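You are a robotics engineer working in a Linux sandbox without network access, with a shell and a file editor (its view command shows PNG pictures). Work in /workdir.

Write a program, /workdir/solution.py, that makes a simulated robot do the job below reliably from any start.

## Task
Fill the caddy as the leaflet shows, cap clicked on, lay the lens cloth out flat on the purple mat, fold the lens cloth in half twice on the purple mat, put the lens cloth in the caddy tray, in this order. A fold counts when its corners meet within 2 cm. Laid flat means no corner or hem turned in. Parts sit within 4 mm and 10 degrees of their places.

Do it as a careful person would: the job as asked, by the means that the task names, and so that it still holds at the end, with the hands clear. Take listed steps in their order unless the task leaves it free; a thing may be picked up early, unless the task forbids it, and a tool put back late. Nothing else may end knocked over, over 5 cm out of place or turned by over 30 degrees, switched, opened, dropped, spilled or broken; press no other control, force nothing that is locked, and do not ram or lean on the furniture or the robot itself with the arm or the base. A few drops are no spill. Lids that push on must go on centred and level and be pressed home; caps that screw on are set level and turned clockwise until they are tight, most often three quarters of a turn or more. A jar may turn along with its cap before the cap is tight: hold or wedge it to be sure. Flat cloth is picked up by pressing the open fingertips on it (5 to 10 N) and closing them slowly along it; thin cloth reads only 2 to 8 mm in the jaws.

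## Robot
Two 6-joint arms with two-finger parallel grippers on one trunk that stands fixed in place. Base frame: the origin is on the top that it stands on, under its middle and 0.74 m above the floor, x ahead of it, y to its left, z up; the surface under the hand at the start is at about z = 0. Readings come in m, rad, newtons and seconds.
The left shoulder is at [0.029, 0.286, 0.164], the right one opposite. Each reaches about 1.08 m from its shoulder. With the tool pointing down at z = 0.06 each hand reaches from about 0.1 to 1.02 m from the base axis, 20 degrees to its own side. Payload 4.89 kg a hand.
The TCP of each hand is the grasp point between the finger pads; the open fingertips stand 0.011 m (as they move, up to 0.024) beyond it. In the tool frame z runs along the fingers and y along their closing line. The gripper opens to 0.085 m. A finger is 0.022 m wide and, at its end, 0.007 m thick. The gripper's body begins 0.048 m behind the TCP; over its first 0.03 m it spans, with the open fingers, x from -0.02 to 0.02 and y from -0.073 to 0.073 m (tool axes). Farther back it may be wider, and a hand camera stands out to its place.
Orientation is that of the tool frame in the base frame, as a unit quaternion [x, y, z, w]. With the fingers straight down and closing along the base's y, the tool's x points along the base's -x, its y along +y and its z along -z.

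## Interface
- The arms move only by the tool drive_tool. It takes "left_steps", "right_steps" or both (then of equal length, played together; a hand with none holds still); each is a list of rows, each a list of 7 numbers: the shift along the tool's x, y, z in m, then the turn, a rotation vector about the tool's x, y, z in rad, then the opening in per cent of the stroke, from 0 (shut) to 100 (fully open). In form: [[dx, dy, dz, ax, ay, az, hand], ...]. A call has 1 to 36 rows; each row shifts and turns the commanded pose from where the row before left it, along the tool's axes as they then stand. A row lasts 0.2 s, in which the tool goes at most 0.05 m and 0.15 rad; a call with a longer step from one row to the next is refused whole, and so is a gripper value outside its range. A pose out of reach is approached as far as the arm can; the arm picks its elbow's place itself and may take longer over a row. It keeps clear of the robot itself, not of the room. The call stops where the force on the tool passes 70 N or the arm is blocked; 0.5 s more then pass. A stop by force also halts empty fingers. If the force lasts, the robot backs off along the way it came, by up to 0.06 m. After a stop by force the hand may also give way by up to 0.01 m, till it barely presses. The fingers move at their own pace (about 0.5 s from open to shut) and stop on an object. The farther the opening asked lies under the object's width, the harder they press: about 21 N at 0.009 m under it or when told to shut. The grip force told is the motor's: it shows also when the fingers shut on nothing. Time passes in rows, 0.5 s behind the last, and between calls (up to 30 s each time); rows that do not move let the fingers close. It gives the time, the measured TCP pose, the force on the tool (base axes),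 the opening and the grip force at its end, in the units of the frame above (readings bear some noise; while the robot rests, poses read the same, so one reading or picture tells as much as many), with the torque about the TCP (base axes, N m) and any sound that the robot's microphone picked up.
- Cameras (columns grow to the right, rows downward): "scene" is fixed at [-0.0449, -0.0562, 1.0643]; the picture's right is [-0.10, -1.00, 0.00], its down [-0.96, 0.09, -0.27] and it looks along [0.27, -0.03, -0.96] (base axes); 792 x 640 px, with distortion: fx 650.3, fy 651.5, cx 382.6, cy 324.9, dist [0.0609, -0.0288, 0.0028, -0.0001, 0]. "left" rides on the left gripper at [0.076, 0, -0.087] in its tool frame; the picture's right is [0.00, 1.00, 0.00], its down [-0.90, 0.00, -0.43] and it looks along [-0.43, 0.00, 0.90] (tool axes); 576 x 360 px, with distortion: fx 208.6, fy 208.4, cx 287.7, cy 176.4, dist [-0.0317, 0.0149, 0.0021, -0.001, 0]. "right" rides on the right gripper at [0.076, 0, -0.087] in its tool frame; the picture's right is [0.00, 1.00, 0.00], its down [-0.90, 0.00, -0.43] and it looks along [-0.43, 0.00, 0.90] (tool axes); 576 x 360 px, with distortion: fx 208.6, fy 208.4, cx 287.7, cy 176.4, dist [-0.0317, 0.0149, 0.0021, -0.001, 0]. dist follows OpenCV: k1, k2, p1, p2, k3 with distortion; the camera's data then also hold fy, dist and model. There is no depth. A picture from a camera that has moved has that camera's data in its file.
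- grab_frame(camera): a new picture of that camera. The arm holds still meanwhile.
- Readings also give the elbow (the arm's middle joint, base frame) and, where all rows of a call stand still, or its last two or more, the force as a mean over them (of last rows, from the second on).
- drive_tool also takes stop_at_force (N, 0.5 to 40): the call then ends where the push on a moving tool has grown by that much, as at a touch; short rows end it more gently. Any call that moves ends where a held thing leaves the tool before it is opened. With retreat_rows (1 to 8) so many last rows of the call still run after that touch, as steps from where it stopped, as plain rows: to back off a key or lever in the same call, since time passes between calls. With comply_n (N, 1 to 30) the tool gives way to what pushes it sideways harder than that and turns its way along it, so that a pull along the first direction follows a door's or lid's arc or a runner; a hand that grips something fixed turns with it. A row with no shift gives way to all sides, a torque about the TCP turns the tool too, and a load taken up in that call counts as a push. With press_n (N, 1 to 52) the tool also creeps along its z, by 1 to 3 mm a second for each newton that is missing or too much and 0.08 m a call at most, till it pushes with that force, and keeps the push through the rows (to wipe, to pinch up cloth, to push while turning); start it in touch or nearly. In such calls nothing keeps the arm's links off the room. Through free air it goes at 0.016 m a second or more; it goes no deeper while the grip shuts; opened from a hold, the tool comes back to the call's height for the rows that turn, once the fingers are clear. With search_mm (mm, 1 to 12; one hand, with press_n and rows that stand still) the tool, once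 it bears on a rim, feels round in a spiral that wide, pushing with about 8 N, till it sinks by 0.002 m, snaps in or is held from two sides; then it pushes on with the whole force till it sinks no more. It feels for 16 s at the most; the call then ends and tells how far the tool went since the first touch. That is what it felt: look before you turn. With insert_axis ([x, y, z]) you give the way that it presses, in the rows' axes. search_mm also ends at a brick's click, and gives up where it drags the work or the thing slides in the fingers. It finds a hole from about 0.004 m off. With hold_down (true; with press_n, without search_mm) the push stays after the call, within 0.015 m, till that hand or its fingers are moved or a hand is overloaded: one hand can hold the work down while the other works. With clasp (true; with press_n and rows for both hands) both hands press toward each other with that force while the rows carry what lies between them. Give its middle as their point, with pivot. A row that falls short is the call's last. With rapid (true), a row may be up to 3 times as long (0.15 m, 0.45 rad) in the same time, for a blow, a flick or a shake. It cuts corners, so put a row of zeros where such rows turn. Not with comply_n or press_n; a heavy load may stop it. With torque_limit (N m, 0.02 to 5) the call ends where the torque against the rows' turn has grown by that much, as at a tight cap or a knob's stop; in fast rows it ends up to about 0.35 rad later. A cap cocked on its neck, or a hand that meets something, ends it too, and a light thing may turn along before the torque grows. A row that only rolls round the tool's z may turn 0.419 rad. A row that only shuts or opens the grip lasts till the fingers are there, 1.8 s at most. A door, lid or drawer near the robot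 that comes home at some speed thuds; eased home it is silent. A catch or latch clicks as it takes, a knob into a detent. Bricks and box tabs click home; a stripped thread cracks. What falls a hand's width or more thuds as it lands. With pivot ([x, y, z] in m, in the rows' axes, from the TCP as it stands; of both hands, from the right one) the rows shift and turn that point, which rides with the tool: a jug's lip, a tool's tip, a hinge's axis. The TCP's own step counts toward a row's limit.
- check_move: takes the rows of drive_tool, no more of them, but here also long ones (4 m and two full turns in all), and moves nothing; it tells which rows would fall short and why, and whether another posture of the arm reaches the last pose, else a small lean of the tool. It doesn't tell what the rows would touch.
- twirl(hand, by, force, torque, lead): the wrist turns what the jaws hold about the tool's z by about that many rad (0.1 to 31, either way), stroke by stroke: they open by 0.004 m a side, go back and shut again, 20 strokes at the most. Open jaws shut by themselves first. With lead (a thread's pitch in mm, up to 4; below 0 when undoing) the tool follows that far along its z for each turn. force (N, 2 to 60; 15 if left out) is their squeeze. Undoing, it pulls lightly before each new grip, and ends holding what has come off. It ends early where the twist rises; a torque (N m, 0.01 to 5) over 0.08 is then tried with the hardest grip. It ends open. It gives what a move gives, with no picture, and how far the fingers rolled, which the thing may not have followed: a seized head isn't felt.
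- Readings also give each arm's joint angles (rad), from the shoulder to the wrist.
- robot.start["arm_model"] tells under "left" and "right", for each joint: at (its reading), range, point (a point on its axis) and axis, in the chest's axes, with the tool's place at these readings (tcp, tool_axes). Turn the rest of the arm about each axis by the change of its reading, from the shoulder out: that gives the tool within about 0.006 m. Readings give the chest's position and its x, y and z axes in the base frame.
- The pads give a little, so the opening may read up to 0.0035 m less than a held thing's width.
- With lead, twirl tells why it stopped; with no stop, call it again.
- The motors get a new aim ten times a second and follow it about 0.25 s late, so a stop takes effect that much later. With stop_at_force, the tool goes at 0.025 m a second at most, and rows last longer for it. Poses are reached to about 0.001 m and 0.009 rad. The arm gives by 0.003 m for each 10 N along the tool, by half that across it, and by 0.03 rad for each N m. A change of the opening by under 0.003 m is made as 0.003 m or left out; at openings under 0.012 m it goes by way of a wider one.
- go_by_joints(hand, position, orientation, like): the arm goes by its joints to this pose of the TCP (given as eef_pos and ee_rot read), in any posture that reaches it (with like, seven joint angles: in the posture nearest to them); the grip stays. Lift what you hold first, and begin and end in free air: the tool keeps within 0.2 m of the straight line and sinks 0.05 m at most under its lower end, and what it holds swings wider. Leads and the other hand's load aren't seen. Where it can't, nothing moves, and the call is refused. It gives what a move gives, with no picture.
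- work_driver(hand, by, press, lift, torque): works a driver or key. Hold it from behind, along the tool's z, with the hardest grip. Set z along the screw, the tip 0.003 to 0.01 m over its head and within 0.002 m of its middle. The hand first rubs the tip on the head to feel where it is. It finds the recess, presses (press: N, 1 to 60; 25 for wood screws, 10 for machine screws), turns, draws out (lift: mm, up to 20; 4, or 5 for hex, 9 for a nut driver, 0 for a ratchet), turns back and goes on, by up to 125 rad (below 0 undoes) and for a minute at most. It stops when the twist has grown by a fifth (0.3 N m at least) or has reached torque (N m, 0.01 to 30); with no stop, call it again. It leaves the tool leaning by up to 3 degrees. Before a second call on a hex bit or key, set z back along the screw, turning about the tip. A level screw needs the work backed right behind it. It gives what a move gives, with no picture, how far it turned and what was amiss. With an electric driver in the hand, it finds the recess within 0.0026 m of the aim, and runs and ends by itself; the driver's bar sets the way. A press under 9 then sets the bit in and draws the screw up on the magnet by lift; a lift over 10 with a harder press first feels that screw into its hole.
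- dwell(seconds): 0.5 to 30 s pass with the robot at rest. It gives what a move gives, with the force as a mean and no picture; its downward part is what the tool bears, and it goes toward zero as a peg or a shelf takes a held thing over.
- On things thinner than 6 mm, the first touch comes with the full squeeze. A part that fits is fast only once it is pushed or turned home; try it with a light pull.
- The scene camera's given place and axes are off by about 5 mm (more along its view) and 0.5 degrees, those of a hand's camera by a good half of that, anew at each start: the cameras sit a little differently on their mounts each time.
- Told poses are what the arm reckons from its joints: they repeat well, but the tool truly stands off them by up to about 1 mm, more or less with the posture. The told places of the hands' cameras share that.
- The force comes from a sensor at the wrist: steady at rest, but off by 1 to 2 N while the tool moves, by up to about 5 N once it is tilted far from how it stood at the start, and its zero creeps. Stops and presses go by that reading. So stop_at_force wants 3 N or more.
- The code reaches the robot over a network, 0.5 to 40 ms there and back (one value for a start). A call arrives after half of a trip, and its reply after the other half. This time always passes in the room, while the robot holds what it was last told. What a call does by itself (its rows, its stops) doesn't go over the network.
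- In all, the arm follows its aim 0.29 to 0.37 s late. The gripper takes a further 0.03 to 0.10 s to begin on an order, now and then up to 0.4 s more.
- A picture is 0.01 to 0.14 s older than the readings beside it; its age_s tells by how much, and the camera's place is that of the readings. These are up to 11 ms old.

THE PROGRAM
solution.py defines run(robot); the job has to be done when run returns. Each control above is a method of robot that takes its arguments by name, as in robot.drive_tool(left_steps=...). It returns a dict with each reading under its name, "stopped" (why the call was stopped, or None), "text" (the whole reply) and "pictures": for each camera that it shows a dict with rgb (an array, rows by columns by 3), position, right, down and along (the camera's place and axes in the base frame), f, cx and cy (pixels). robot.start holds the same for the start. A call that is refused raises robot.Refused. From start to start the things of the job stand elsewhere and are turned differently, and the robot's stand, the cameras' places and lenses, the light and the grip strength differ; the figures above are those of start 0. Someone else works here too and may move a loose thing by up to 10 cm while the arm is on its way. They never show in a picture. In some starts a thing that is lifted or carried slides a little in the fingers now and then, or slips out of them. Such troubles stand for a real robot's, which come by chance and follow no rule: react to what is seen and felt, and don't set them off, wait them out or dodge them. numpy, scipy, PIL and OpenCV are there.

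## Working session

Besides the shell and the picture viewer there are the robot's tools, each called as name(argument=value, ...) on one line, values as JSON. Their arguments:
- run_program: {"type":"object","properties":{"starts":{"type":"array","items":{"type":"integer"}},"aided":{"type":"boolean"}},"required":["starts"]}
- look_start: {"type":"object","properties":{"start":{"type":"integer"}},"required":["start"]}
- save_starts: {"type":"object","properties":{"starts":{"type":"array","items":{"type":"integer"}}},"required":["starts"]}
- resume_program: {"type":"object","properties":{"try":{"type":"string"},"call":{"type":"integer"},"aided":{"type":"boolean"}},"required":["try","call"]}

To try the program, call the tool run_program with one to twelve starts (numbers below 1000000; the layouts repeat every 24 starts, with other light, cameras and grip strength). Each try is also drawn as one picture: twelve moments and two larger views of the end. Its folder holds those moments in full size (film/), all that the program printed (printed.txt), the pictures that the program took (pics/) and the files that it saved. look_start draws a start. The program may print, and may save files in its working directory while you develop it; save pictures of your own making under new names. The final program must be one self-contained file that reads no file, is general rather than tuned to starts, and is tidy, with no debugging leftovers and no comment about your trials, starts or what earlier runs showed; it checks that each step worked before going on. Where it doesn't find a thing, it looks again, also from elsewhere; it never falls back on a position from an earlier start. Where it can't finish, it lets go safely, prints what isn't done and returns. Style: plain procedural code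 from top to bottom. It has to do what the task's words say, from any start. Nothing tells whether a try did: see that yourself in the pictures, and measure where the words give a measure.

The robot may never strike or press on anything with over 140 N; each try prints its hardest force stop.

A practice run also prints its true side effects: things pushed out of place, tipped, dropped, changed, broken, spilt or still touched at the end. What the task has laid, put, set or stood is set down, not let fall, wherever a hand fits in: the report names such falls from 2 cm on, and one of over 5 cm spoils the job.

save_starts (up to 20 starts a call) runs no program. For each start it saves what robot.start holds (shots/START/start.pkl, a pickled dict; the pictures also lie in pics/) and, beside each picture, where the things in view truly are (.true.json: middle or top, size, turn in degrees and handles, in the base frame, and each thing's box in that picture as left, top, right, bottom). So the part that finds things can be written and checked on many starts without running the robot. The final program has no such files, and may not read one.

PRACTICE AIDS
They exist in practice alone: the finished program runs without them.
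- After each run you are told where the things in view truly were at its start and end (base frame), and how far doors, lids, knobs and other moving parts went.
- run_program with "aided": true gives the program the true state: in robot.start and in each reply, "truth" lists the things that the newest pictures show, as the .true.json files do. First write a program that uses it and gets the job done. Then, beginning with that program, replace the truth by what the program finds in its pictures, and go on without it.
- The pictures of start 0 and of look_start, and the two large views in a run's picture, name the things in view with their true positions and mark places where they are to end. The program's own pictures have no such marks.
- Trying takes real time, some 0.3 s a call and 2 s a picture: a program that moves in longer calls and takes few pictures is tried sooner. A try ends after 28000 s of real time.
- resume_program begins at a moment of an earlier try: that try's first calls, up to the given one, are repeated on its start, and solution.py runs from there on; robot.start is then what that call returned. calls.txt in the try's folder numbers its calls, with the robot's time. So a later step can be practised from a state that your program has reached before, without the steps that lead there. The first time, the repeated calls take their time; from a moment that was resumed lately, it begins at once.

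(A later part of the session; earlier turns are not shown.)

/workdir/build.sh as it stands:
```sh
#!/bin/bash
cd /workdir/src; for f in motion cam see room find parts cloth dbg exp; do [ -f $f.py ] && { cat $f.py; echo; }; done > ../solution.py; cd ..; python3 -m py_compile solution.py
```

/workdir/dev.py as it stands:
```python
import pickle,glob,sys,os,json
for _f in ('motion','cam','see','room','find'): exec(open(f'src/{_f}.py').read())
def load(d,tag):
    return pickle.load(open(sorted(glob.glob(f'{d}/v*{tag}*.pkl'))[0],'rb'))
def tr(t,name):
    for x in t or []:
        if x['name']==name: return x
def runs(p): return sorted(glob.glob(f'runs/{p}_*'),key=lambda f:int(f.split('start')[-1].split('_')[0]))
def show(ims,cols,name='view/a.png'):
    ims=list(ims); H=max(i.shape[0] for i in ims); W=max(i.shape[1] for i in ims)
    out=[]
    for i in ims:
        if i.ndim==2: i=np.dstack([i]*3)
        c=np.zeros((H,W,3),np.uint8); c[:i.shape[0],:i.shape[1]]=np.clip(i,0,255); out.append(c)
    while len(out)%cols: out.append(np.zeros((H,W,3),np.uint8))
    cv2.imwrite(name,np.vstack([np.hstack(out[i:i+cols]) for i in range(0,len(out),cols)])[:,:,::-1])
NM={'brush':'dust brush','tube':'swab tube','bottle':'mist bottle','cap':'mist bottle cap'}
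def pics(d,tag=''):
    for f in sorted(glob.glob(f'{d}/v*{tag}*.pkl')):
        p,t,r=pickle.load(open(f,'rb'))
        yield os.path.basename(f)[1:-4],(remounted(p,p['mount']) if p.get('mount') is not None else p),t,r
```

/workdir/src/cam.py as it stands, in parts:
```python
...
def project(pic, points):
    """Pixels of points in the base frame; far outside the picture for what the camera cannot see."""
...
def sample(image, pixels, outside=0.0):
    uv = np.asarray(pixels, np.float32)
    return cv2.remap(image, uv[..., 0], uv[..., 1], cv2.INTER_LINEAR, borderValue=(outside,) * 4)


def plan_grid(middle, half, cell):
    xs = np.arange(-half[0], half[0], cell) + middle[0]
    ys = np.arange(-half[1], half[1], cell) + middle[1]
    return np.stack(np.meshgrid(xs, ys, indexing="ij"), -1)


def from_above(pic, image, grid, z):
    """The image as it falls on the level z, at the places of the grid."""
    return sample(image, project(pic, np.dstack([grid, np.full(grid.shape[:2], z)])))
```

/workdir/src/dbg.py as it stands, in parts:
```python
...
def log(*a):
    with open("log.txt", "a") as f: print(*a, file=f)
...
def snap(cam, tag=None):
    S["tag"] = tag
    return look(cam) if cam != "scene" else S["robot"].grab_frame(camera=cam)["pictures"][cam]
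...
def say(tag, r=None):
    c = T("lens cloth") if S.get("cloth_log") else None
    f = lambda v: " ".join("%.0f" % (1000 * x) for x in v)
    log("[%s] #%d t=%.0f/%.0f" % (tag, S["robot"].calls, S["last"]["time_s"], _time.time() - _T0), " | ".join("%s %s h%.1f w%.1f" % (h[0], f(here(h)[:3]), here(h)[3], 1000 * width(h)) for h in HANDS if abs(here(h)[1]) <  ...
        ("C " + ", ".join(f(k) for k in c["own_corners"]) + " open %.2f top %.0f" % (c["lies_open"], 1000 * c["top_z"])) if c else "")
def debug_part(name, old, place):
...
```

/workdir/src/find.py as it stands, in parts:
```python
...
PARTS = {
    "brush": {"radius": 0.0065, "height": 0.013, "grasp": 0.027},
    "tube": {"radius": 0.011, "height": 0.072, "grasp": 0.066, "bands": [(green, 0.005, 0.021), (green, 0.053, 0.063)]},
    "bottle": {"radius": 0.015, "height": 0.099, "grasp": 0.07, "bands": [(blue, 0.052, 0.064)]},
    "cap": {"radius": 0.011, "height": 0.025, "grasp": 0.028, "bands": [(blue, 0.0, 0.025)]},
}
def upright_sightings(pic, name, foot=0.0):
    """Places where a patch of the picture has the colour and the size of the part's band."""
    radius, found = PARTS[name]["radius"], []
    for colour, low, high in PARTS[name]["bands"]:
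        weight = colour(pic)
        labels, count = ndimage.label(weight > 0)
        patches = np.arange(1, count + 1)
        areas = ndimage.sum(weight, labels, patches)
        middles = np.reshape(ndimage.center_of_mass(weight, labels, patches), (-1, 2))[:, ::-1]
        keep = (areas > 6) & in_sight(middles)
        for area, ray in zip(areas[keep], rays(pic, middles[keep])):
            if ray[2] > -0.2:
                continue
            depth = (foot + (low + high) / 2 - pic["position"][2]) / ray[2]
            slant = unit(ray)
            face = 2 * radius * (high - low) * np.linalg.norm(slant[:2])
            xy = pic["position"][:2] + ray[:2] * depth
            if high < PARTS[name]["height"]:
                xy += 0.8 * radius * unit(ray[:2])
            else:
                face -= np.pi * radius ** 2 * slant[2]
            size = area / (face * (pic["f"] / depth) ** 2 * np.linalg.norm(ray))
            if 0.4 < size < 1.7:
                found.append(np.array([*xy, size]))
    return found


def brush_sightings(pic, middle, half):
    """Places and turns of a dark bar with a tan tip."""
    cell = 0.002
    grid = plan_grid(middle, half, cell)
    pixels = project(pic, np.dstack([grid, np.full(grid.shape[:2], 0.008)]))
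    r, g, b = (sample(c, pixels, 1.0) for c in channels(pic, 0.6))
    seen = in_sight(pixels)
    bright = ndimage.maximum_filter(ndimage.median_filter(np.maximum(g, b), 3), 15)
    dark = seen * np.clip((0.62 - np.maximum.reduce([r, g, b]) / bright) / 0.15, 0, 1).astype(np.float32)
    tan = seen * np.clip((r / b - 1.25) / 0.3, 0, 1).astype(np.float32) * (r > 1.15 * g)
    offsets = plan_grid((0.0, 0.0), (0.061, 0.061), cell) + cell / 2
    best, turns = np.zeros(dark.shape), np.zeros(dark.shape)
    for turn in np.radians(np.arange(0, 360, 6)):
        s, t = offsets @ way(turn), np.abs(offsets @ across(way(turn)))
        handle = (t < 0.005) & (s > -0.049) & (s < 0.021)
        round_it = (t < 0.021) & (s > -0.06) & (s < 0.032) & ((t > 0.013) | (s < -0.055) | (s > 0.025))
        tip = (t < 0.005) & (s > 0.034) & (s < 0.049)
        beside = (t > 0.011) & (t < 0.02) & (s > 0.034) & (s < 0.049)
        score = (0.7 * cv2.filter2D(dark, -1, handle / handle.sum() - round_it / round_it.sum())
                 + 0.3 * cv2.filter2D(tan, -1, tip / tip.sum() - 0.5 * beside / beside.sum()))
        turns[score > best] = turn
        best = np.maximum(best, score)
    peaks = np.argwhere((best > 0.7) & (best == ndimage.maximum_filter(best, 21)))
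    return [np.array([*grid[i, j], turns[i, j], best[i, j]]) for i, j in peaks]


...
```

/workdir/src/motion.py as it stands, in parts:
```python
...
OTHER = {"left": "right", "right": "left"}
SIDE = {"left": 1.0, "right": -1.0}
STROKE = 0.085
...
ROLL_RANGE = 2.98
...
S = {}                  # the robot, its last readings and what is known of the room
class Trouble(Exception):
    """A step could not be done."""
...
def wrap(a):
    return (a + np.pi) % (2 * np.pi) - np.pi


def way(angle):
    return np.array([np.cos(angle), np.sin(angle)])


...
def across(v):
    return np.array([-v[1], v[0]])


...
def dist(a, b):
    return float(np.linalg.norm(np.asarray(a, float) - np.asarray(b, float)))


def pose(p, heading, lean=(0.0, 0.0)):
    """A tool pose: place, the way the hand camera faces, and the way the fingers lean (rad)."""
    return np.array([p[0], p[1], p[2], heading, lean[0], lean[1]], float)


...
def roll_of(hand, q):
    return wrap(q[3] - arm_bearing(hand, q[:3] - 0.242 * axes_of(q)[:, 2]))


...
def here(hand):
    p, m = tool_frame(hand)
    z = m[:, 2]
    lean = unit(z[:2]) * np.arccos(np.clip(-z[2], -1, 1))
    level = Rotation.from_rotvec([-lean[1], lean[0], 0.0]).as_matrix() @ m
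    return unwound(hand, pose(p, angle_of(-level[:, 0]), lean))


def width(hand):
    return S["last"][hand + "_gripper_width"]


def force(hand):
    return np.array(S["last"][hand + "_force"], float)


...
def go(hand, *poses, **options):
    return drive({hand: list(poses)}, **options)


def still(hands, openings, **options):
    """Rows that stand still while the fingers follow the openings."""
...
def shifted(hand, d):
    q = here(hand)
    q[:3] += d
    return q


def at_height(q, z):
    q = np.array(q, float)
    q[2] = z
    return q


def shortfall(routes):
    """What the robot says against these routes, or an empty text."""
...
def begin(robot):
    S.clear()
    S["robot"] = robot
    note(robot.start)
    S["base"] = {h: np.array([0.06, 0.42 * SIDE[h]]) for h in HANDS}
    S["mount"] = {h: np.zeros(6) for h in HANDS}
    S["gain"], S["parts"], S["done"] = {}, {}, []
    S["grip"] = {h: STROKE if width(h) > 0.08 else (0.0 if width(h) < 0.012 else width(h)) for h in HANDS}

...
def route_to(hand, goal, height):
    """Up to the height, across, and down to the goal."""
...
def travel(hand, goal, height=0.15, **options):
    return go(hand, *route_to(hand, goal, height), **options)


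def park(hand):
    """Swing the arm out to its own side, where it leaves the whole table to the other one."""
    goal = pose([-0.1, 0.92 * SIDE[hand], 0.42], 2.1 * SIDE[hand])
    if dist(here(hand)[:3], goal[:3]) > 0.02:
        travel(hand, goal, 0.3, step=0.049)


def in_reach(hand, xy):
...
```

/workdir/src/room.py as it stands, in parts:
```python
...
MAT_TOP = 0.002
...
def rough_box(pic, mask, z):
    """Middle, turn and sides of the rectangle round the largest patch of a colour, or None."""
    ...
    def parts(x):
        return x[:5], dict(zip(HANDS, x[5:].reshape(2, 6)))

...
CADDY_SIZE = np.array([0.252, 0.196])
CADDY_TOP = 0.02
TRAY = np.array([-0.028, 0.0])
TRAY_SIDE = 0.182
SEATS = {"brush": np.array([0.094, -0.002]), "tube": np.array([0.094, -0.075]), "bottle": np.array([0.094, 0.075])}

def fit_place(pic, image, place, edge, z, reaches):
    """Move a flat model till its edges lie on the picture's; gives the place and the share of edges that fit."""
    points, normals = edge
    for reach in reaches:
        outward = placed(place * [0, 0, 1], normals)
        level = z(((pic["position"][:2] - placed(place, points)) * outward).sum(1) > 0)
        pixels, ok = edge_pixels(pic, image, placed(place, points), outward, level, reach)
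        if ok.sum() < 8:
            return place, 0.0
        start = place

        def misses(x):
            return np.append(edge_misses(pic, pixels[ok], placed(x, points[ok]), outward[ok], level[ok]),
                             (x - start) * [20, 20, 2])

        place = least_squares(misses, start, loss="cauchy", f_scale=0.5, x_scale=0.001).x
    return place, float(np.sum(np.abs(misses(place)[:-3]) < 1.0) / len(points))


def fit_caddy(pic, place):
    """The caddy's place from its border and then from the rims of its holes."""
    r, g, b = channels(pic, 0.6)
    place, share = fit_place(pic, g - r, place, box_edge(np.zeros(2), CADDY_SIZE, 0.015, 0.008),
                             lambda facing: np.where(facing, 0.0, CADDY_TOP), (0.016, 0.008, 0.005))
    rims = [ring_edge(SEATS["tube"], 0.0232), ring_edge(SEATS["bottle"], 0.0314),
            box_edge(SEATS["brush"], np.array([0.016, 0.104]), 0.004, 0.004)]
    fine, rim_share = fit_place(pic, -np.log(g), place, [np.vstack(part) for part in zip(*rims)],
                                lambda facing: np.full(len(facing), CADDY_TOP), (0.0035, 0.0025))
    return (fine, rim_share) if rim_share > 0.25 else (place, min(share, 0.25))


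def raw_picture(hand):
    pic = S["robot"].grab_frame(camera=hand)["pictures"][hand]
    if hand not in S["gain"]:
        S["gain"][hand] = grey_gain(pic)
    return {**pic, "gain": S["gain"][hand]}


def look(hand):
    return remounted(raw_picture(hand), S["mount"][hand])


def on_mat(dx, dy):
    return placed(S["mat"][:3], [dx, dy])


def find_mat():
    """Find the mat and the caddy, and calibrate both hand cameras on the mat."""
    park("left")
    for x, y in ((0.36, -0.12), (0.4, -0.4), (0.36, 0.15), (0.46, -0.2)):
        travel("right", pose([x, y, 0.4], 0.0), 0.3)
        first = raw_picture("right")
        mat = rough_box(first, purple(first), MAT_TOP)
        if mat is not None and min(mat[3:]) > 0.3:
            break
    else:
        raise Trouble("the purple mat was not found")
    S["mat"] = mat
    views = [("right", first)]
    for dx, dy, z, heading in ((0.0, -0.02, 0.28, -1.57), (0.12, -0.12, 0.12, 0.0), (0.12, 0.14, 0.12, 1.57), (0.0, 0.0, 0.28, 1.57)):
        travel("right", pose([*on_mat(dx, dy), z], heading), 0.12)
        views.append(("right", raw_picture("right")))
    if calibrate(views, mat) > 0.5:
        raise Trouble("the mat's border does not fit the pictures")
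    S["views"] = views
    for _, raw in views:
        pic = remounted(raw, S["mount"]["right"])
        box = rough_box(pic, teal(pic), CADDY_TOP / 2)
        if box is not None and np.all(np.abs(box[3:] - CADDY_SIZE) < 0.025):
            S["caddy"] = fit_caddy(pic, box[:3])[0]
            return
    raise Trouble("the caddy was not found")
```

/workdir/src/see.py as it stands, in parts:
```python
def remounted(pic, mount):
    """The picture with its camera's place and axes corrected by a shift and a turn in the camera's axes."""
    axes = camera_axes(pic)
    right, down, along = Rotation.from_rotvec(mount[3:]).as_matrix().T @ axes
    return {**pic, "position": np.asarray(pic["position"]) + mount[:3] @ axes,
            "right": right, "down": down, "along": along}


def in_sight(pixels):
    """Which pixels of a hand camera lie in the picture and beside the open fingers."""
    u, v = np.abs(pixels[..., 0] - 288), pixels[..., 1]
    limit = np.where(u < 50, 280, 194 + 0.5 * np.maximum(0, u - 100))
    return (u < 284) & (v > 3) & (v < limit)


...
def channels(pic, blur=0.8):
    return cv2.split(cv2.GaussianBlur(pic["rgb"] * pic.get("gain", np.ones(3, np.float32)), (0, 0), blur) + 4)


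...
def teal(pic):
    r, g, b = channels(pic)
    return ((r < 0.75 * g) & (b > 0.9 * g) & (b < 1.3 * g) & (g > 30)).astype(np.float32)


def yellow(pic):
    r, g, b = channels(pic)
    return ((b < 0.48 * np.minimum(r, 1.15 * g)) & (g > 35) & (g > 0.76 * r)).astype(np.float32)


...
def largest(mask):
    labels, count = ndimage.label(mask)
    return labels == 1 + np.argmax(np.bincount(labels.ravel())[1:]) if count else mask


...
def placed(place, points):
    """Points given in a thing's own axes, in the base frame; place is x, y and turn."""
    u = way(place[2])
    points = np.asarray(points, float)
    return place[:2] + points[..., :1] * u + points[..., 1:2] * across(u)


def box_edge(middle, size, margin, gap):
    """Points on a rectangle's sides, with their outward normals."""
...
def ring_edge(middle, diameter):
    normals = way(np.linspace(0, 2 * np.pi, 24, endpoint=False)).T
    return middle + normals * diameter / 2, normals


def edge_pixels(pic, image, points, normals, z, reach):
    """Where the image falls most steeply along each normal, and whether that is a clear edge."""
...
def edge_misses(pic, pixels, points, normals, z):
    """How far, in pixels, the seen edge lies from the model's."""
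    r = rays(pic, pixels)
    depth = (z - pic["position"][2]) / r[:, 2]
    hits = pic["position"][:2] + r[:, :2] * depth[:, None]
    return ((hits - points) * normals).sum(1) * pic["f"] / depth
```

View /workdir/view/a.png

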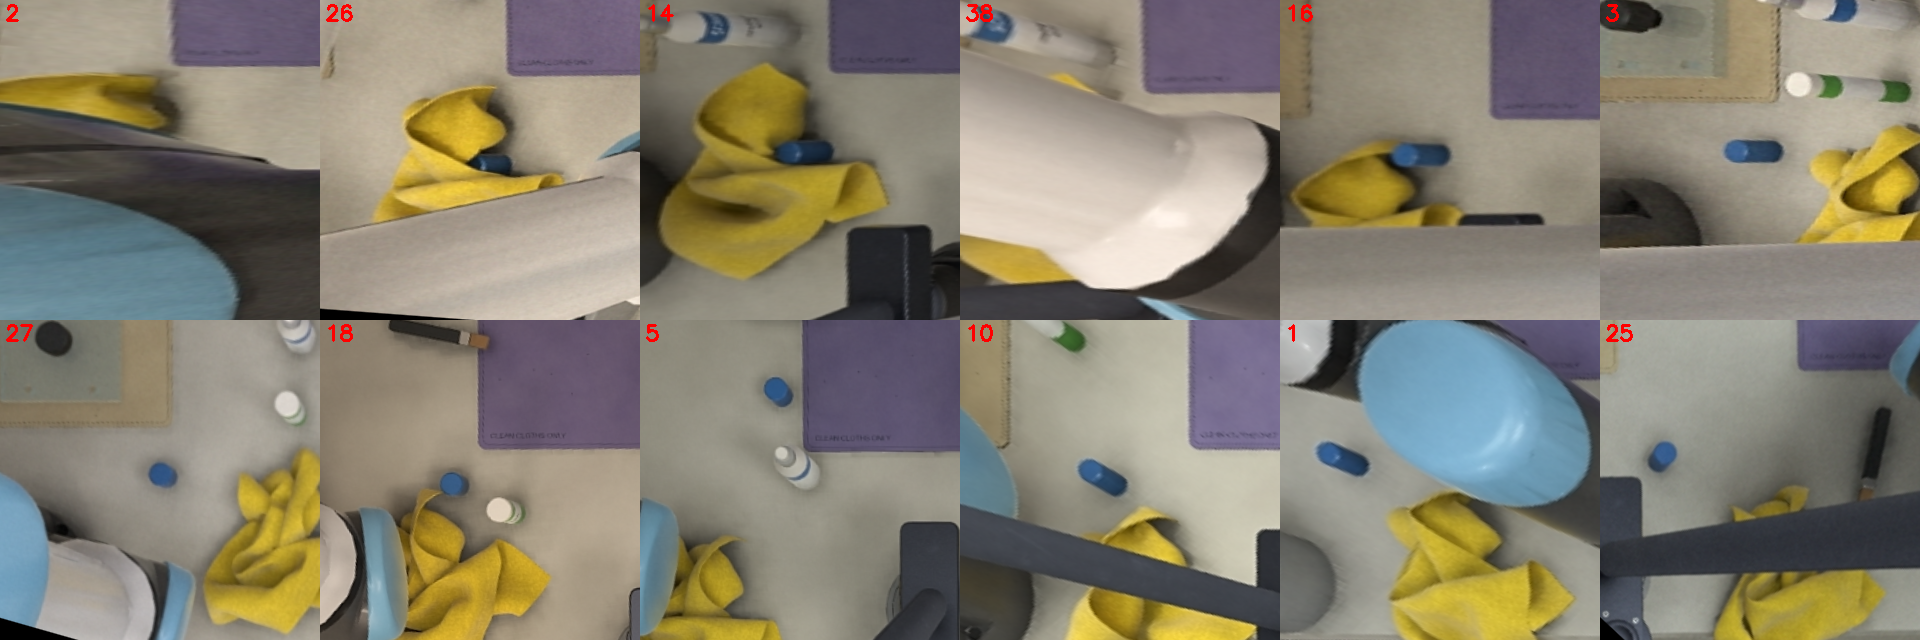

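```bash
cd /workdir && python3 - <<'EOF'
s=open('src/room.py').read()
a=s.index('def fit_place'); b=s.index('def raw_picture')
s=s[:a]+'''def fit_place(pic, place, edges, reaches):
    """Move a flat model till its edges lie on the picture's; gives the place and the share of edges that fit.

    Each edge is an image that falls outward across it, points, normals, and its heights
    where it faces the camera and where it faces away."""
    for reach in reaches:
        found = []
        for image, points, normals, facing_z, away_z in edges:
            outward = placed(place * [0, 0, 1], normals)
            z = np.where(((pic["position"][:2] - placed(place, points)) * outward).sum(1) > 0, facing_z, away_z)
            pixels, ok = edge_pixels(pic, image, placed(place, points), outward, z, reach)
            found.append((pixels[ok], points[ok], outward[ok], z[ok]))
        pixels, points, outward, z = (np.concatenate(part) for part in zip(*found))
        if len(z) < 12:
            return place, 0.0
        start = place

        def misses(x):
            return np.append(edge_misses(pic, pixels, placed(x, points), outward, z), (x - start) * [20, 20, 2])

        place = least_squares(misses, start, loss="cauchy", f_scale=0.5, x_scale=0.001).x
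    return place, float(np.mean(np.abs(misses(place)[:-3]) < 1.2))


def fit_caddy(pic, place, rough=True):
    """The caddy's place from its border, its tray and the rims of its empty holes."""
    r, g, b = channels(pic, 0.6)
    border = [(g - r, *box_edge(np.zeros(2), CADDY_SIZE, 0.015, 0.008), 0.0, CADDY_TOP)]
    if rough:
        place = fit_place(pic, place, border, (0.016, 0.008, 0.005))[0]
    rims = {"tube": ring_edge(SEATS["tube"], 0.0232), "bottle": ring_edge(SEATS["bottle"], 0.0314),
            "brush": box_edge(SEATS["brush"], np.array([0.016, 0.104]), 0.004, 0.004),
            "tray": box_edge(TRAY, np.full(2, TRAY_SIDE), 0.008, 0.006)}
    inner = [(-np.log(g), *rim, CADDY_TOP, CADDY_TOP) for name, rim in rims.items() if name not in S["done"]]
    return fit_place(pic, place, border + inner, (0.0035, 0.0025))


def find_caddy(pic):
    """Note the caddy's place if the picture shows all of it."""
    box = rough_box(pic, teal(pic), CADDY_TOP / 2)
    if box is None or np.any(np.abs(box[3:] - CADDY_SIZE) > 0.025):
        return False
    S["caddy"] = fit_caddy(pic, box[:3])[0]
    return True


'''+s[b:]
a=s.index('    for _, raw in views:\n        pic = remounted')
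s=s[:a]+'''    if not any(find_caddy(remounted(raw, S["mount"]["right"])) for _, raw in views):
        search_caddy()


def search_caddy():
    for dx, dy in ((0.0, -0.25), (0.05, -0.15), (0.05, -0.35)):
        travel("right", pose([*on_mat(dx, dy), 0.36], 0.0), 0.2)
        if find_caddy(look("right")):
            return
    raise Trouble("the caddy was not found")
'''
open('src/room.py','w').write(s)

s=open('src/find.py').read()
s=s.replace('(blue, 0.052, 0.064)','(blue, 0.051, 0.063)').replace('0.8 * radius * unit','0.95 * radius * unit').replace('(blue, 0.0, 0.025)','(blue, 0.002, 0.025)')
a=s.index('def brush_sightings')
s=s[:a]+'''def brush_sightings(pic, middle, half, foot=0.0):
    """Places and turns of a dark bar with a tan tip."""
    cell = 0.002
    grid = plan_grid(middle, half, cell)
    pixels = project(pic, np.dstack([grid, np.full(grid.shape[:2], foot + 0.008)]))
    r, g, b = (sample(c, pixels, 1.0) for c in channels(pic, 0.6))
    seen = in_sight(pixels)
    bright = ndimage.maximum_filter(cv2.blur(np.maximum(g, b), (3, 3)), 15)
    dark = seen * np.clip((0.62 - np.maximum.reduce([r, g, b]) / bright) / 0.15, 0, 1)
    tan = seen * np.clip((r / b - 1.25) / 0.3, 0, 1) * (r > 1.15 * g)
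    cells = np.argwhere((cv2.blur(dark, (3, 3)) > 0.7) & (ndimage.maximum_filter(tan, 45) > 0.5))
    turns = np.radians(np.arange(0, 360, 6))

    def mean_of(image, alongs, acrosses):
        spots = np.array([[placed(np.array([0, 0, turn]), [s, t]) for s in alongs for t in acrosses] for turn in turns])
        index = cells[:, None, None] + np.round(spots / cell).astype(int) + 32
        return np.pad(image, 32)[index[..., 0], index[..., 1]].mean(-1)

    handle, tip = np.linspace(-0.047, 0.019, 7), (0.036, 0.041, 0.046)
    score = (0.7 * (mean_of(dark, handle, (-0.003, 0.003)) - mean_of(dark, handle[::2], (-0.017, 0.017)) / 2
                    - mean_of(dark, (-0.058, 0.028), (0.0,)) / 2)
             + 0.3 * (mean_of(tan, tip, (-0.003, 0.003)) - mean_of(tan, tip, (-0.015, 0.015)) / 2))
    found = []
    for i in sorted(np.flatnonzero(score.max(1) > 0.75), key=lambda i: -score[i].max()):
        if all(dist(grid[tuple(cells[i])], other[:2]) > 0.04 for other in found):
            found.append(np.array([*grid[tuple(cells[i])], turns[score[i].argmax()], score[i].max()]))
    return found


def fit_brush(pic, place, foot=0.0):
    """The brush's place from the edges of its dark handle."""
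    points, normals = box_edge(np.array([-0.014, 0.0]), np.array([0.072, 0.013]), 0.003, 0.002)
    ferrule = normals[:, 0] > 0.5
    edge = (-channels(pic, 0.6)[1], points, normals, foot + np.where(ferrule, 0.013, 0.002), foot + np.where(ferrule, 0.013, 0.011))
    return fit_place(pic, place, [edge], (0.005, 0.003))


def sightings(pic, name, middle, half, foot=0.0):
    if name == "brush":
        return brush_sightings(pic, middle, half, foot)
    return [s for s in upright_sightings(pic, name, foot) if np.all(np.abs(s[:2] - middle) < half)]


def sight_near(pic, name, xy, within, foot=0.0):
    """The part's place in the picture, if it is within that distance of xy."""
    seen = [s for s in sightings(pic, name, xy, (within + 0.07,) * 2, foot) if dist(s[:2], xy) < within]
    if not seen:
        return None
    nearest = min(seen, key=lambda s: dist(s[:2], xy))
    if name == "brush":
        place, share = fit_brush(pic, nearest[:3], foot)
        return place if share > 0.5 else None
    return np.array([*np.mean([s[:2] for s in seen if dist(s[:2], nearest[:2]) < 0.006], axis=0), 0.0])


def agreed_place(name, views):
    """The place at which the most views show the part, if at least two do."""
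    best, place = 1.0, None
    for guess in (s for view in views for s in view):
        alike = [min(view, key=lambda s: dist(s[:2], guess[:2])) for view in views if view]
        alike = [s for s in alike if dist(s[:2], guess[:2]) < 0.009]
        support = sum(min(s[-1], 1.0) for s in alike)
        if len(alike) > 1 and support > best:
            best, place = support, np.array([*np.mean([s[:2] for s in alike], axis=0), guess[2] * (name == "brush")])
    return place


def cloth_cells(pic, z=0.015, cell=0.003):
    """Places in plan that the picture shows covered by the cloth."""
    grid = plan_grid((0.25, -0.1), (0.5, 0.65), cell)
    return grid[largest(from_above(pic, yellow(pic), grid, z) > 0.5)]


def survey_stands():
    """Poses to look from: first across the table beside the mat, then down on the cloth, then from the other sides."""
    for dx, dy, heading in ((0.17, 0.04, 1.57), (0.02, 0.04, 1.57), (-0.12, 0.1, 1.75)):
        yield pose([*on_mat(dx, dy), 0.25], heading, 0.4 * way(heading))
    if len(S["cloth"]):
        middle = S["cloth"].mean(0)
        for heading, shift in ((2.6, (0.05, 0.0)), (1.6, (0.07, 0.03)), (2.0, (0.09, -0.02))):
            yield pose([*(middle + shift), 0.2], heading)
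    for dx, dy, heading in ((0.1, 0.18, 1.0), (0.1, 0.3, -1.57), (-0.1, 0.3, -1.57), (0.05, 0.0, 0.0), (0.0, -0.05, -1.57)):
        yield pose([*on_mat(dx, dy), 0.25], heading, 0.3 * way(heading))


def survey(names):
    """Look over the table, from more places if need be, till the parts are found; gives those that are not."""
    park("left")
    views, missing, S["cloth"] = {name: [] for name in names}, list(names), []
    for count, stand in enumerate(survey_stands()):
        if count >= 3 and shortfall({"right": route_to("right", stand, 0.2)}):
            continue
        travel("right", stand, 0.2, grip=STROKE)
        pic = look("right")
        if count == 2:
            S["cloth"] = cloth_cells(pic)
        for name in missing:
            views[name].append(sightings(pic, name, on_mat(-0.05, 0.08), (0.38, 0.38)))
        if count >= 2:
            found = {name: agreed_place(name, views[name]) for name in missing}
            S["parts"].update({name: place for name, place in found.items() if place is not None})
            missing = [name for name, place in found.items() if place is None]
            if not missing:
                break
    return missing
'''
open('src/find.py','w').write(s)
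EOF
cat > src/parts.py <<'EOF'
# ---------------------------------------------------------------- filling the caddy

CARRY = 0.19            # a carried part passes over all the others at this height
FLOORS = {"brush": 0.0155, "tube": 0.004, "bottle": 0.004, "cap": 0.0815}


def jaw_opening(name):
    return 2 * PARTS[name]["radius"] + 0.013


def hand_clearance(q, name):
    """The least gap between the hand at this pose and the other parts, in plan."""
    half = jaw_opening(name) / 2
    # each block of the hand: height of its underside over the TCP, reach back and ahead, half width
    blocks = [(-0.024, -0.012, 0.012, half + 0.012), (0.008, -0.02, 0.02, half + 0.034),
              (0.04, -0.04, 0.04, half + 0.036), (0.068, -0.1, 0.04, 0.04)]
    gap = 0.015
    for other, place in S["parts"].items():
        if other == name:
            continue
        spine = placed(place, [[s, 0.0] for s in (np.linspace(-0.045, 0.045, 7) if other == "brush" else [0.0])])
        s, t = (spine - q[:2]) @ way(q[3]), np.abs((spine - q[:2]) @ across(way(q[3])))
        for under, back, ahead, side in blocks:
            if q[2] + under < PARTS[other]["height"] + 0.003:
                out = np.c_[np.maximum(back - s, s - ahead), t - side]
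                apart = np.linalg.norm(np.maximum(out, 0), axis=1) + np.minimum(out.max(1), 0)
                gap = min(gap, apart.min() - PARTS[other]["radius"])
    return gap


def cloth_under_fingers(q, name):
    """The share of the fingers' landing places that the cloth covers."""
    if q[2] > 0.06 or not len(S["cloth"]):
        return 0.0
    s, t = (S["cloth"] - q[:2]) @ way(q[3]), (S["cloth"] - q[:2]) @ across(way(q[3]))
    return np.sum((np.abs(s) < 0.013) & (np.abs(t) < jaw_opening(name) / 2 + 0.01)) * 0.003 ** 2 / (0.026 * 0.034)


def grasp_pose(name, place, heading, along=0.0):
    return pose([*placed(place, [along, 0.0]), PARTS[name]["grasp"]], heading)


def viewing_pose(name, grasp):
    back = {"brush": 0.0, "cap": -0.02}.get(name, 0.03)
    return pose([*(grasp[:2] - back * way(grasp[3])), 0.14], grasp[3])


def choose_grasp(hand, name):
    """The heading and the point along the part with the most room, among those that the arm can take."""
    place = S["parts"][name]
    if name == "brush":
        options = [(place[2] + turn, along) for turn in (0.0, np.pi) for along in (-0.01, 0.005, -0.025)]
    else:
        options = [(heading, 0.0) for heading in np.radians(np.arange(0, 360, 15))]

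    def merit(option):
        q = grasp_pose(name, place, *option)
        return (hand_clearance(q, name) - 0.03 * cloth_under_fingers(q, name)
                - 0.001 * abs(roll_of(hand, q)) - 0.1 * abs(option[1] + 0.01))

    for option in sorted(options, key=merit, reverse=True):
        q = grasp_pose(name, place, *option)
        if abs(roll_of(hand, q)) < ROLL_RANGE - 0.1 and not shortfall(
                {hand: route_to(hand, viewing_pose(name, q), 0.14) + [at_height(q, 0.14), q, at_height(q, CARRY)]}):
            return option
    return None


def holds(hand, name):
    return abs(width(hand) - 2 * PARTS[name]["radius"]) < 0.004


def hover_over(hand, name):
    """Come over the part and follow it if it has been moved; gives the grasp pose, or None."""
    park(OTHER[hand])
    option = None
    for _ in range(5):
        old, option = S["parts"][name], option or choose_grasp(hand, name)
        if option is None:
            return None
        travel(hand, viewing_pose(name, grasp_pose(name, old, *option)), 0.14, grip=STROKE)
        pic = look(hand)
        place = sight_near(pic, name, old[:2], 0.13, S["feet"].get(name, 0.0))
        debug_part(name, old, place)
        if place is None:
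            del S["parts"][name]
            return None
        S["parts"][name], S["cloth"] = place, cloth_cells(pic)
        q = grasp_pose(name, place, option[0] + place[2] - old[2], option[1])
        if dist(place[:2], old[:2]) > 0.008 or abs(wrap(place[2] - old[2])) > 0.15:
            option = None
        elif cloth_under_fingers(q, name) < 0.1 or (better := choose_grasp(hand, name)) in (option, None):
            return q
        else:
            option = better
    return q if option else None


def take(hand, name):
    """Pick the part up; gives its place in the hand (ahead, to the left, turn), or None."""
    q = hover_over(hand, name)
    if q is None:
        return None
    foot = S["feet"].pop(name, 0.0)
    q[2] += foot
    log("clearance %.3f cloth %.2f" % (hand_clearance(q, name), cloth_under_fingers(q, name)))
    go(hand, at_height(q, 0.14), at_height(q, q[2] + 0.015), grip=jaw_opening(name))
    go(hand, q, step=0.01)
    still([hand], [0.0, 0.0])
    say("shut")
    if holds(hand, name):
        place = sight_near(look(hand), name, S["parts"][name][:2], 0.008, foot)
        debug_part(name, S["parts"][name], place)
        place = S["parts"][name] if place is None else place
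        q = here(hand)
        go(hand, at_height(q, q[2] + 0.025), at_height(q, CARRY))
        if holds(hand, name):
            return np.array([(place[:2] - q[:2]) @ way(q[3]), 0.0, np.pi * np.round((place[2] - q[3]) / np.pi)])
    let_go(hand, name)
    return None


def let_go(hand, name):
    still([hand], [jaw_opening(name)] * 2)
    go(hand, shifted(hand, [0, 0, 0.02]), at_height(here(hand), max(0.15, here(hand)[2] + 0.04)))


def pose_for(name, held, place, foot):
    """The hand's pose that puts the part that it holds at this place."""
    heading = place[2] - held[2] * (name == "brush")
    return pose([*(place[:2] - held[0] * way(heading)), foot + PARTS[name]["grasp"]], heading)


def set_aside(hand, name, held):
    """Stand the held part on the mat, where both hands reach it."""
    spots = [on_mat(dx, dy) for dy in (0.1, 0.0) for dx in (0.03, 0.12, -0.06)]
    spot = next(s for s in spots if all(dist(s, p[:2]) > 0.08 for n, p in S["parts"].items() if n != name))
    place = np.array([*spot, -np.pi / 2 * SIDE[hand] + held[2] * (name == "brush")])
    q = pose_for(name, held, place, MAT_TOP)
    travel(hand, at_height(q, q[2] + 0.012), CARRY)
    go(hand, at_height(q, q[2] - 0.003), step=0.004, stop_at_force=3.0)
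    let_go(hand, name)
    S["parts"][name] = place * [1, 1, name == "brush"]


def seat_of(name):
    turn = S["caddy"][2] - np.pi / 2 * (name == "brush")
    return np.array([*placed(S["caddy"], SEATS["bottle" if name == "cap" else name]), turn])


def view_caddy():
    """A picture of the row of seats from in front of it, with the caddy's place brought up to date."""
    for _ in range(3):
        travel("right", pose([*placed(S["caddy"], [0.13, 0.0]), 0.17], S["caddy"][2]), CARRY)
        pic = look("right")
        place, share = fit_caddy(pic, S["caddy"])
        log("caddy", np.round(place, 4), "%.2f" % share)
        if share > 0.6:
            S["caddy"] = place
            return pic
        search_caddy()
    raise Trouble("the caddy's seats were not found")


def put_in(name, held):
    """Bring the held part over its seat and lower it in; tells whether it went down all the way."""
    view_caddy()
    rim = 0.004 + PARTS["bottle"]["height"] if name == "cap" else CADDY_TOP
    for _ in range(3):
        travel("right", pose_for(name, held, seat_of(name), rim + 0.01), 0.16)
        if not holds("right", name):
            return False
        place, share = fit_caddy(look("right"), S["caddy"], rough=False)
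        log("hover caddy", np.round(place, 4), "%.2f" % share)
        if share > 0.5:
            S["caddy"] = place
        q = pose_for(name, held, seat_of(name), FLOORS[name])
        say("down", go("right", at_height(q, here("right")[2] - 0.004), at_height(q, q[2] - 0.004), step=0.004, stop_at_force=4.0))
        if here("right")[2] > q[2] + 0.007 and name != "brush":
            say("search", still(["right"], [0.0] * 3, press_n=8, search_mm=5))
        if here("right")[2] < q[2] + 0.007:
            return True
    return False


def sits_well(name):
    pic = view_caddy()
    seat = seat_of(name)
    place = sight_near(pic, name, seat[:2], 0.03, FLOORS[name])
    log("sits", name, None if place is None else np.round(1000 * (place - seat), 1))
    if place is None:
        return False
    S["parts"][name], S["feet"][name] = place, FLOORS[name]
    if name == "brush":
        return dist(place[:2], seat[:2]) < 0.003 and abs(wrap(place[2] - seat[2])) < 0.05
    return dist(place[:2], seat[:2]) < 0.005


def press_cap():
    """Press the cap home with the shut fingertips; tells whether it was heard to snap."""
    top = pose([*seat_of("cap")[:2], FLOORS["cap"] + PARTS["cap"]["height"] + 0.024], S["caddy"][2])
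    travel("right", at_height(top, top[2] + 0.02), 0.16, grip=0.0)
    still(["right"], [0.0])
    go("right", at_height(top, top[2] + 0.003), step=0.01)
    for push in (25, 38, 50):
        reply = still(["right"], [0.0] * 8, press_n=push)
        say("press", reply); log(force("right"))
        if "snap" in reply["text"] or "click" in reply["text"]:
            break
    go("right", at_height(top, 0.17))
    return "snap" in reply["text"] or "click" in reply["text"]


def fill_caddy():
    survey(list(PARTS))
    say("surveyed")
    for name in PARTS:
        for attempt in range(6):
            if name not in S["parts"] and survey([name]):
                raise Trouble(f"the {name} was not found")
            hand = "right" if in_reach("right", S["parts"][name]) else "left"
            held = take(hand, name)
            if held is None:
                continue
            if hand == "right" and put_in(name, held):
                let_go(hand, name)
                S["done"].append(name)
                if name == "cap":
                    press_cap()
                if sits_well(name):
                    break
                S["done"].remove(name)
            elif holds(hand, name):
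                set_aside(hand, name, held)
        else:
            raise Trouble(f"the {name} could not be put in its place")
EOF
sed -i 's/S\["gain"\], S\["parts"\], S\["done"\] = {}, {}, \[\]/S["gain"], S["parts"], S["feet"], S["done"] = {}, {}, {}, []/' src/motion.py
cat > /tmp/a.py <<'EOF'
exec(open('dev.py').read())
np.set_printoptions(precision=1,suppress=True,linewidth=200)
import time
for d in runs('013')[:4]:
  o=[];S['done']=[]
  for tag,p,t,r in pics(d):
    x=tr(t,'dust brush'); c=tr(t,'cleaning caddy')
    if int(tag[:3])>5 and x and int(tag[:3])<20:
        t0=time.time(); f=brush_sightings(p,(.33,-.05),(.38,.45),x['foot_top_z'][0]); dt=time.time()-t0
        n=sight_near(p,'brush',np.array(x['centre'][:2]),.02,x['foot_top_z'][0])
        o.append(tag[:3]+':'+''.join('(%.0f %.0f %.2f)'%(*((v[:2]-x['centre'][:2])*1000),v[3]) for v in f)+(str((n[:2]-x['centre'][:2])*1000) if n is not None else '-')+'%.1fs'%dt)
    if 'after' in tag: S['done'].append(tag.split('_')[-1])
    if c and ('seat' in tag or 'hover' in tag):
        C=np.array([*c['centre'][:2],np.radians(c['yaw']+90)]); pl,sh=fit_caddy(p,C+.001,'seat' in tag); o.append('%s %s %.2f'%(tag[10:],(pl-C)*1000,sh))
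  print(d,' '.join(o))
EOF
python3 /tmp/a.py; ./build.sh
```

```text
runs/013_start0 006:(-5 3 0.78)[-3.4  1.3]0.1s 007:(-3 1 0.88)[-1.1 -0.7]0.1s 008:(-1 -1 0.97)[-0.  -1.3]0.1s 009:(-1 -1 1.00)[ 0.6 -1.1]0.1s 010:(1 3 0.91)[-1.3  1.8]0.1s 011:-0.1s seat [-0.3 -0.3  0.3] 0.90 012:(11 -4 0.79)-0.1s hover [ 0.9 -3.   5.4] 0.69 013:(1 -1 1.00)[ 1.4 -0.9]0.1s 014:-0.1s 015:-0.1s 016:(1 -1 1.00)[-0.3  0.2]0.1s seat [ 0.3 -0.3  1.3] 0.86 017:(1 1 1.00)[0.5 2.4]0.1s hover [0.8 2.1 1. ] 0.72 018:(2 0 1.00)[-1.3 -0.4]0.1s 019:-0.1s seat [ 0.3  0.1 -4.3] 0.88 hover [ 0.6 -0.3 -4.6] 0.72 seat [ 0.2 -0.1 -6.7] 0.82 hover [ 0.6 -0.2 -5.1] 0.65
runs/013_start2 006:(0 3 0.92)(-376 -27 0.81)(-402 25 0.78)[-1.  -0.4]0.1s 007:(0 3 0.89)(-372 -33 0.80)[-1.2 -0.7]0.1s 008:(-2 1 0.99)(-366 -39 0.80)[-2.4 -1.1]0.1s 009:(-368 -45 0.77)-0.1s 010:(-2 1 0.99)[-0.8  0.2]0.1s 011:(-2 -1 0.88)(-360 49 0.78)[-0.9  0.3]0.1s 012:(-4 1 0.93)(-356 49 0.83)[-1.5  0.6]0.1s 013:(-2 1 1.00)[-1.4 -0.3]0.1s 014:(-374 -29 0.77)-0.1s
runs/013_start4 006:-0.1s 007:-0.1s 008:-0.1s 009:(1 2 0.96)[0.6 1.4]0.1s 010:(3 4 0.75)-0.1s 011:(1 0 1.00)[-0.4  1. ]0.1s 012:-0.1s 013:-0.1s seat [0.4 0.3 1.1] 0.98 014:-0.1s hover [ 0.   0.3 -6.4] 0.68 015:(2 0 0.98)[1.6 2.7]0.1s 016:-0.1s 017:-0.1s 018:(2 0 1.00)-0.1s seat [0.2 0.5 1.9] 1.00 019:(2 2 1.00)[-0.2  0.6]0.1s hover [0.4 0.3 4.2] 0.92 seat [ 0.8 -0.7  0.9] 0.95 hover [ 0.8 -0.1 -1.7] 0.79 seat [ 0.9 -0.2  0.1] 0.95 hover [  1.3   0.4 -11. ] 0.93
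runs/013_start9 006:(0 3 0.93)(-324 35 0.85)[-1.5  5.3]0.1s 007:(-2 1 0.93)[-2.4  1.4]0.1s 008:(-2 1 0.97)[-2.3 -0.3]0.1s 009:(-4 1 1.00)[-2.7 -0.3]0.1s 010:(-4 -1 0.92)[-2.7  0.5]0.1s 011:(-5 3 0.75)-0.1s seat [-1.6  1.3 -1.4] 0.98 012:[ 9.4 -2.7]0.1s hover [-1.3 -1.7  3.8] 0.70 013:(0 0 0.99)[ 0.5 -1. ]0.1s 014:-0.1s 015:-0.1s 016:(0 0 1.00)[-1.9  1.3]0.1s seat [-1.6  1.8 -1.9] 0.97 017:(0 0 0.95)[-1.9  0.7]0.1s hover [-1.2  0.9  2.4] 0.88 018:(-2 2 0.99)[-3.1  1.4]0.1s 019:-0.1s seat [-1.7  1.3 -1.7] 0.99 hover [-1.7  1.4 -4.2] 0.78 seat [-1.3  1.4 -1.3] 0.98 hover [-1.2  1.6 -8. ] 0.93
```

```bash
cd /workdir && python3 - <<'EOF'
s=open('src/parts.py').read()
s=s.replace('''def view_caddy():''','''def view_caddy(turn=0.0):''')
s=s.replace('''pose([*placed(S["caddy"], [0.13, 0.0]), 0.17], S["caddy"][2]), CARRY)''','''pose([*placed(S["caddy"], [0.13, 0.036 * np.sin(turn)]), 0.15], S["caddy"][2] + turn), CARRY)''')
s=s.replace('''    view_caddy()
    rim =''','''    view_caddy(-np.pi / 2 - held[2] if name == "brush" else 0.0)
    rim =''')
s=s.replace('''seat_of(name), rim + 0.01), 0.16)''','''seat_of(name), rim + 0.01), 0.15)''')
s=s.replace('''        place, share = fit_caddy(look("right"), S["caddy"], rough=False)
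        log("hover caddy", np.round(place, 4), "%.2f" % share)
        if share > 0.5:
            S["caddy"] = place
''','')
open('src/parts.py','w').write(s)
s=open('src/room.py').read()
s=s.replace('def fit_caddy(pic, place, rough=True):','def fit_caddy(pic, place):').replace('''    if rough:
        place = fit_place''','''    place = fit_place''')
open('src/room.py','w').write(s)
s=open('src/find.py').read()
s=s.replace('score.max(1) > 0.75','score.max(1) > 0.86')
open('src/find.py','w').write(s)
EOF
./build.sh
```

```text
(no output)
```

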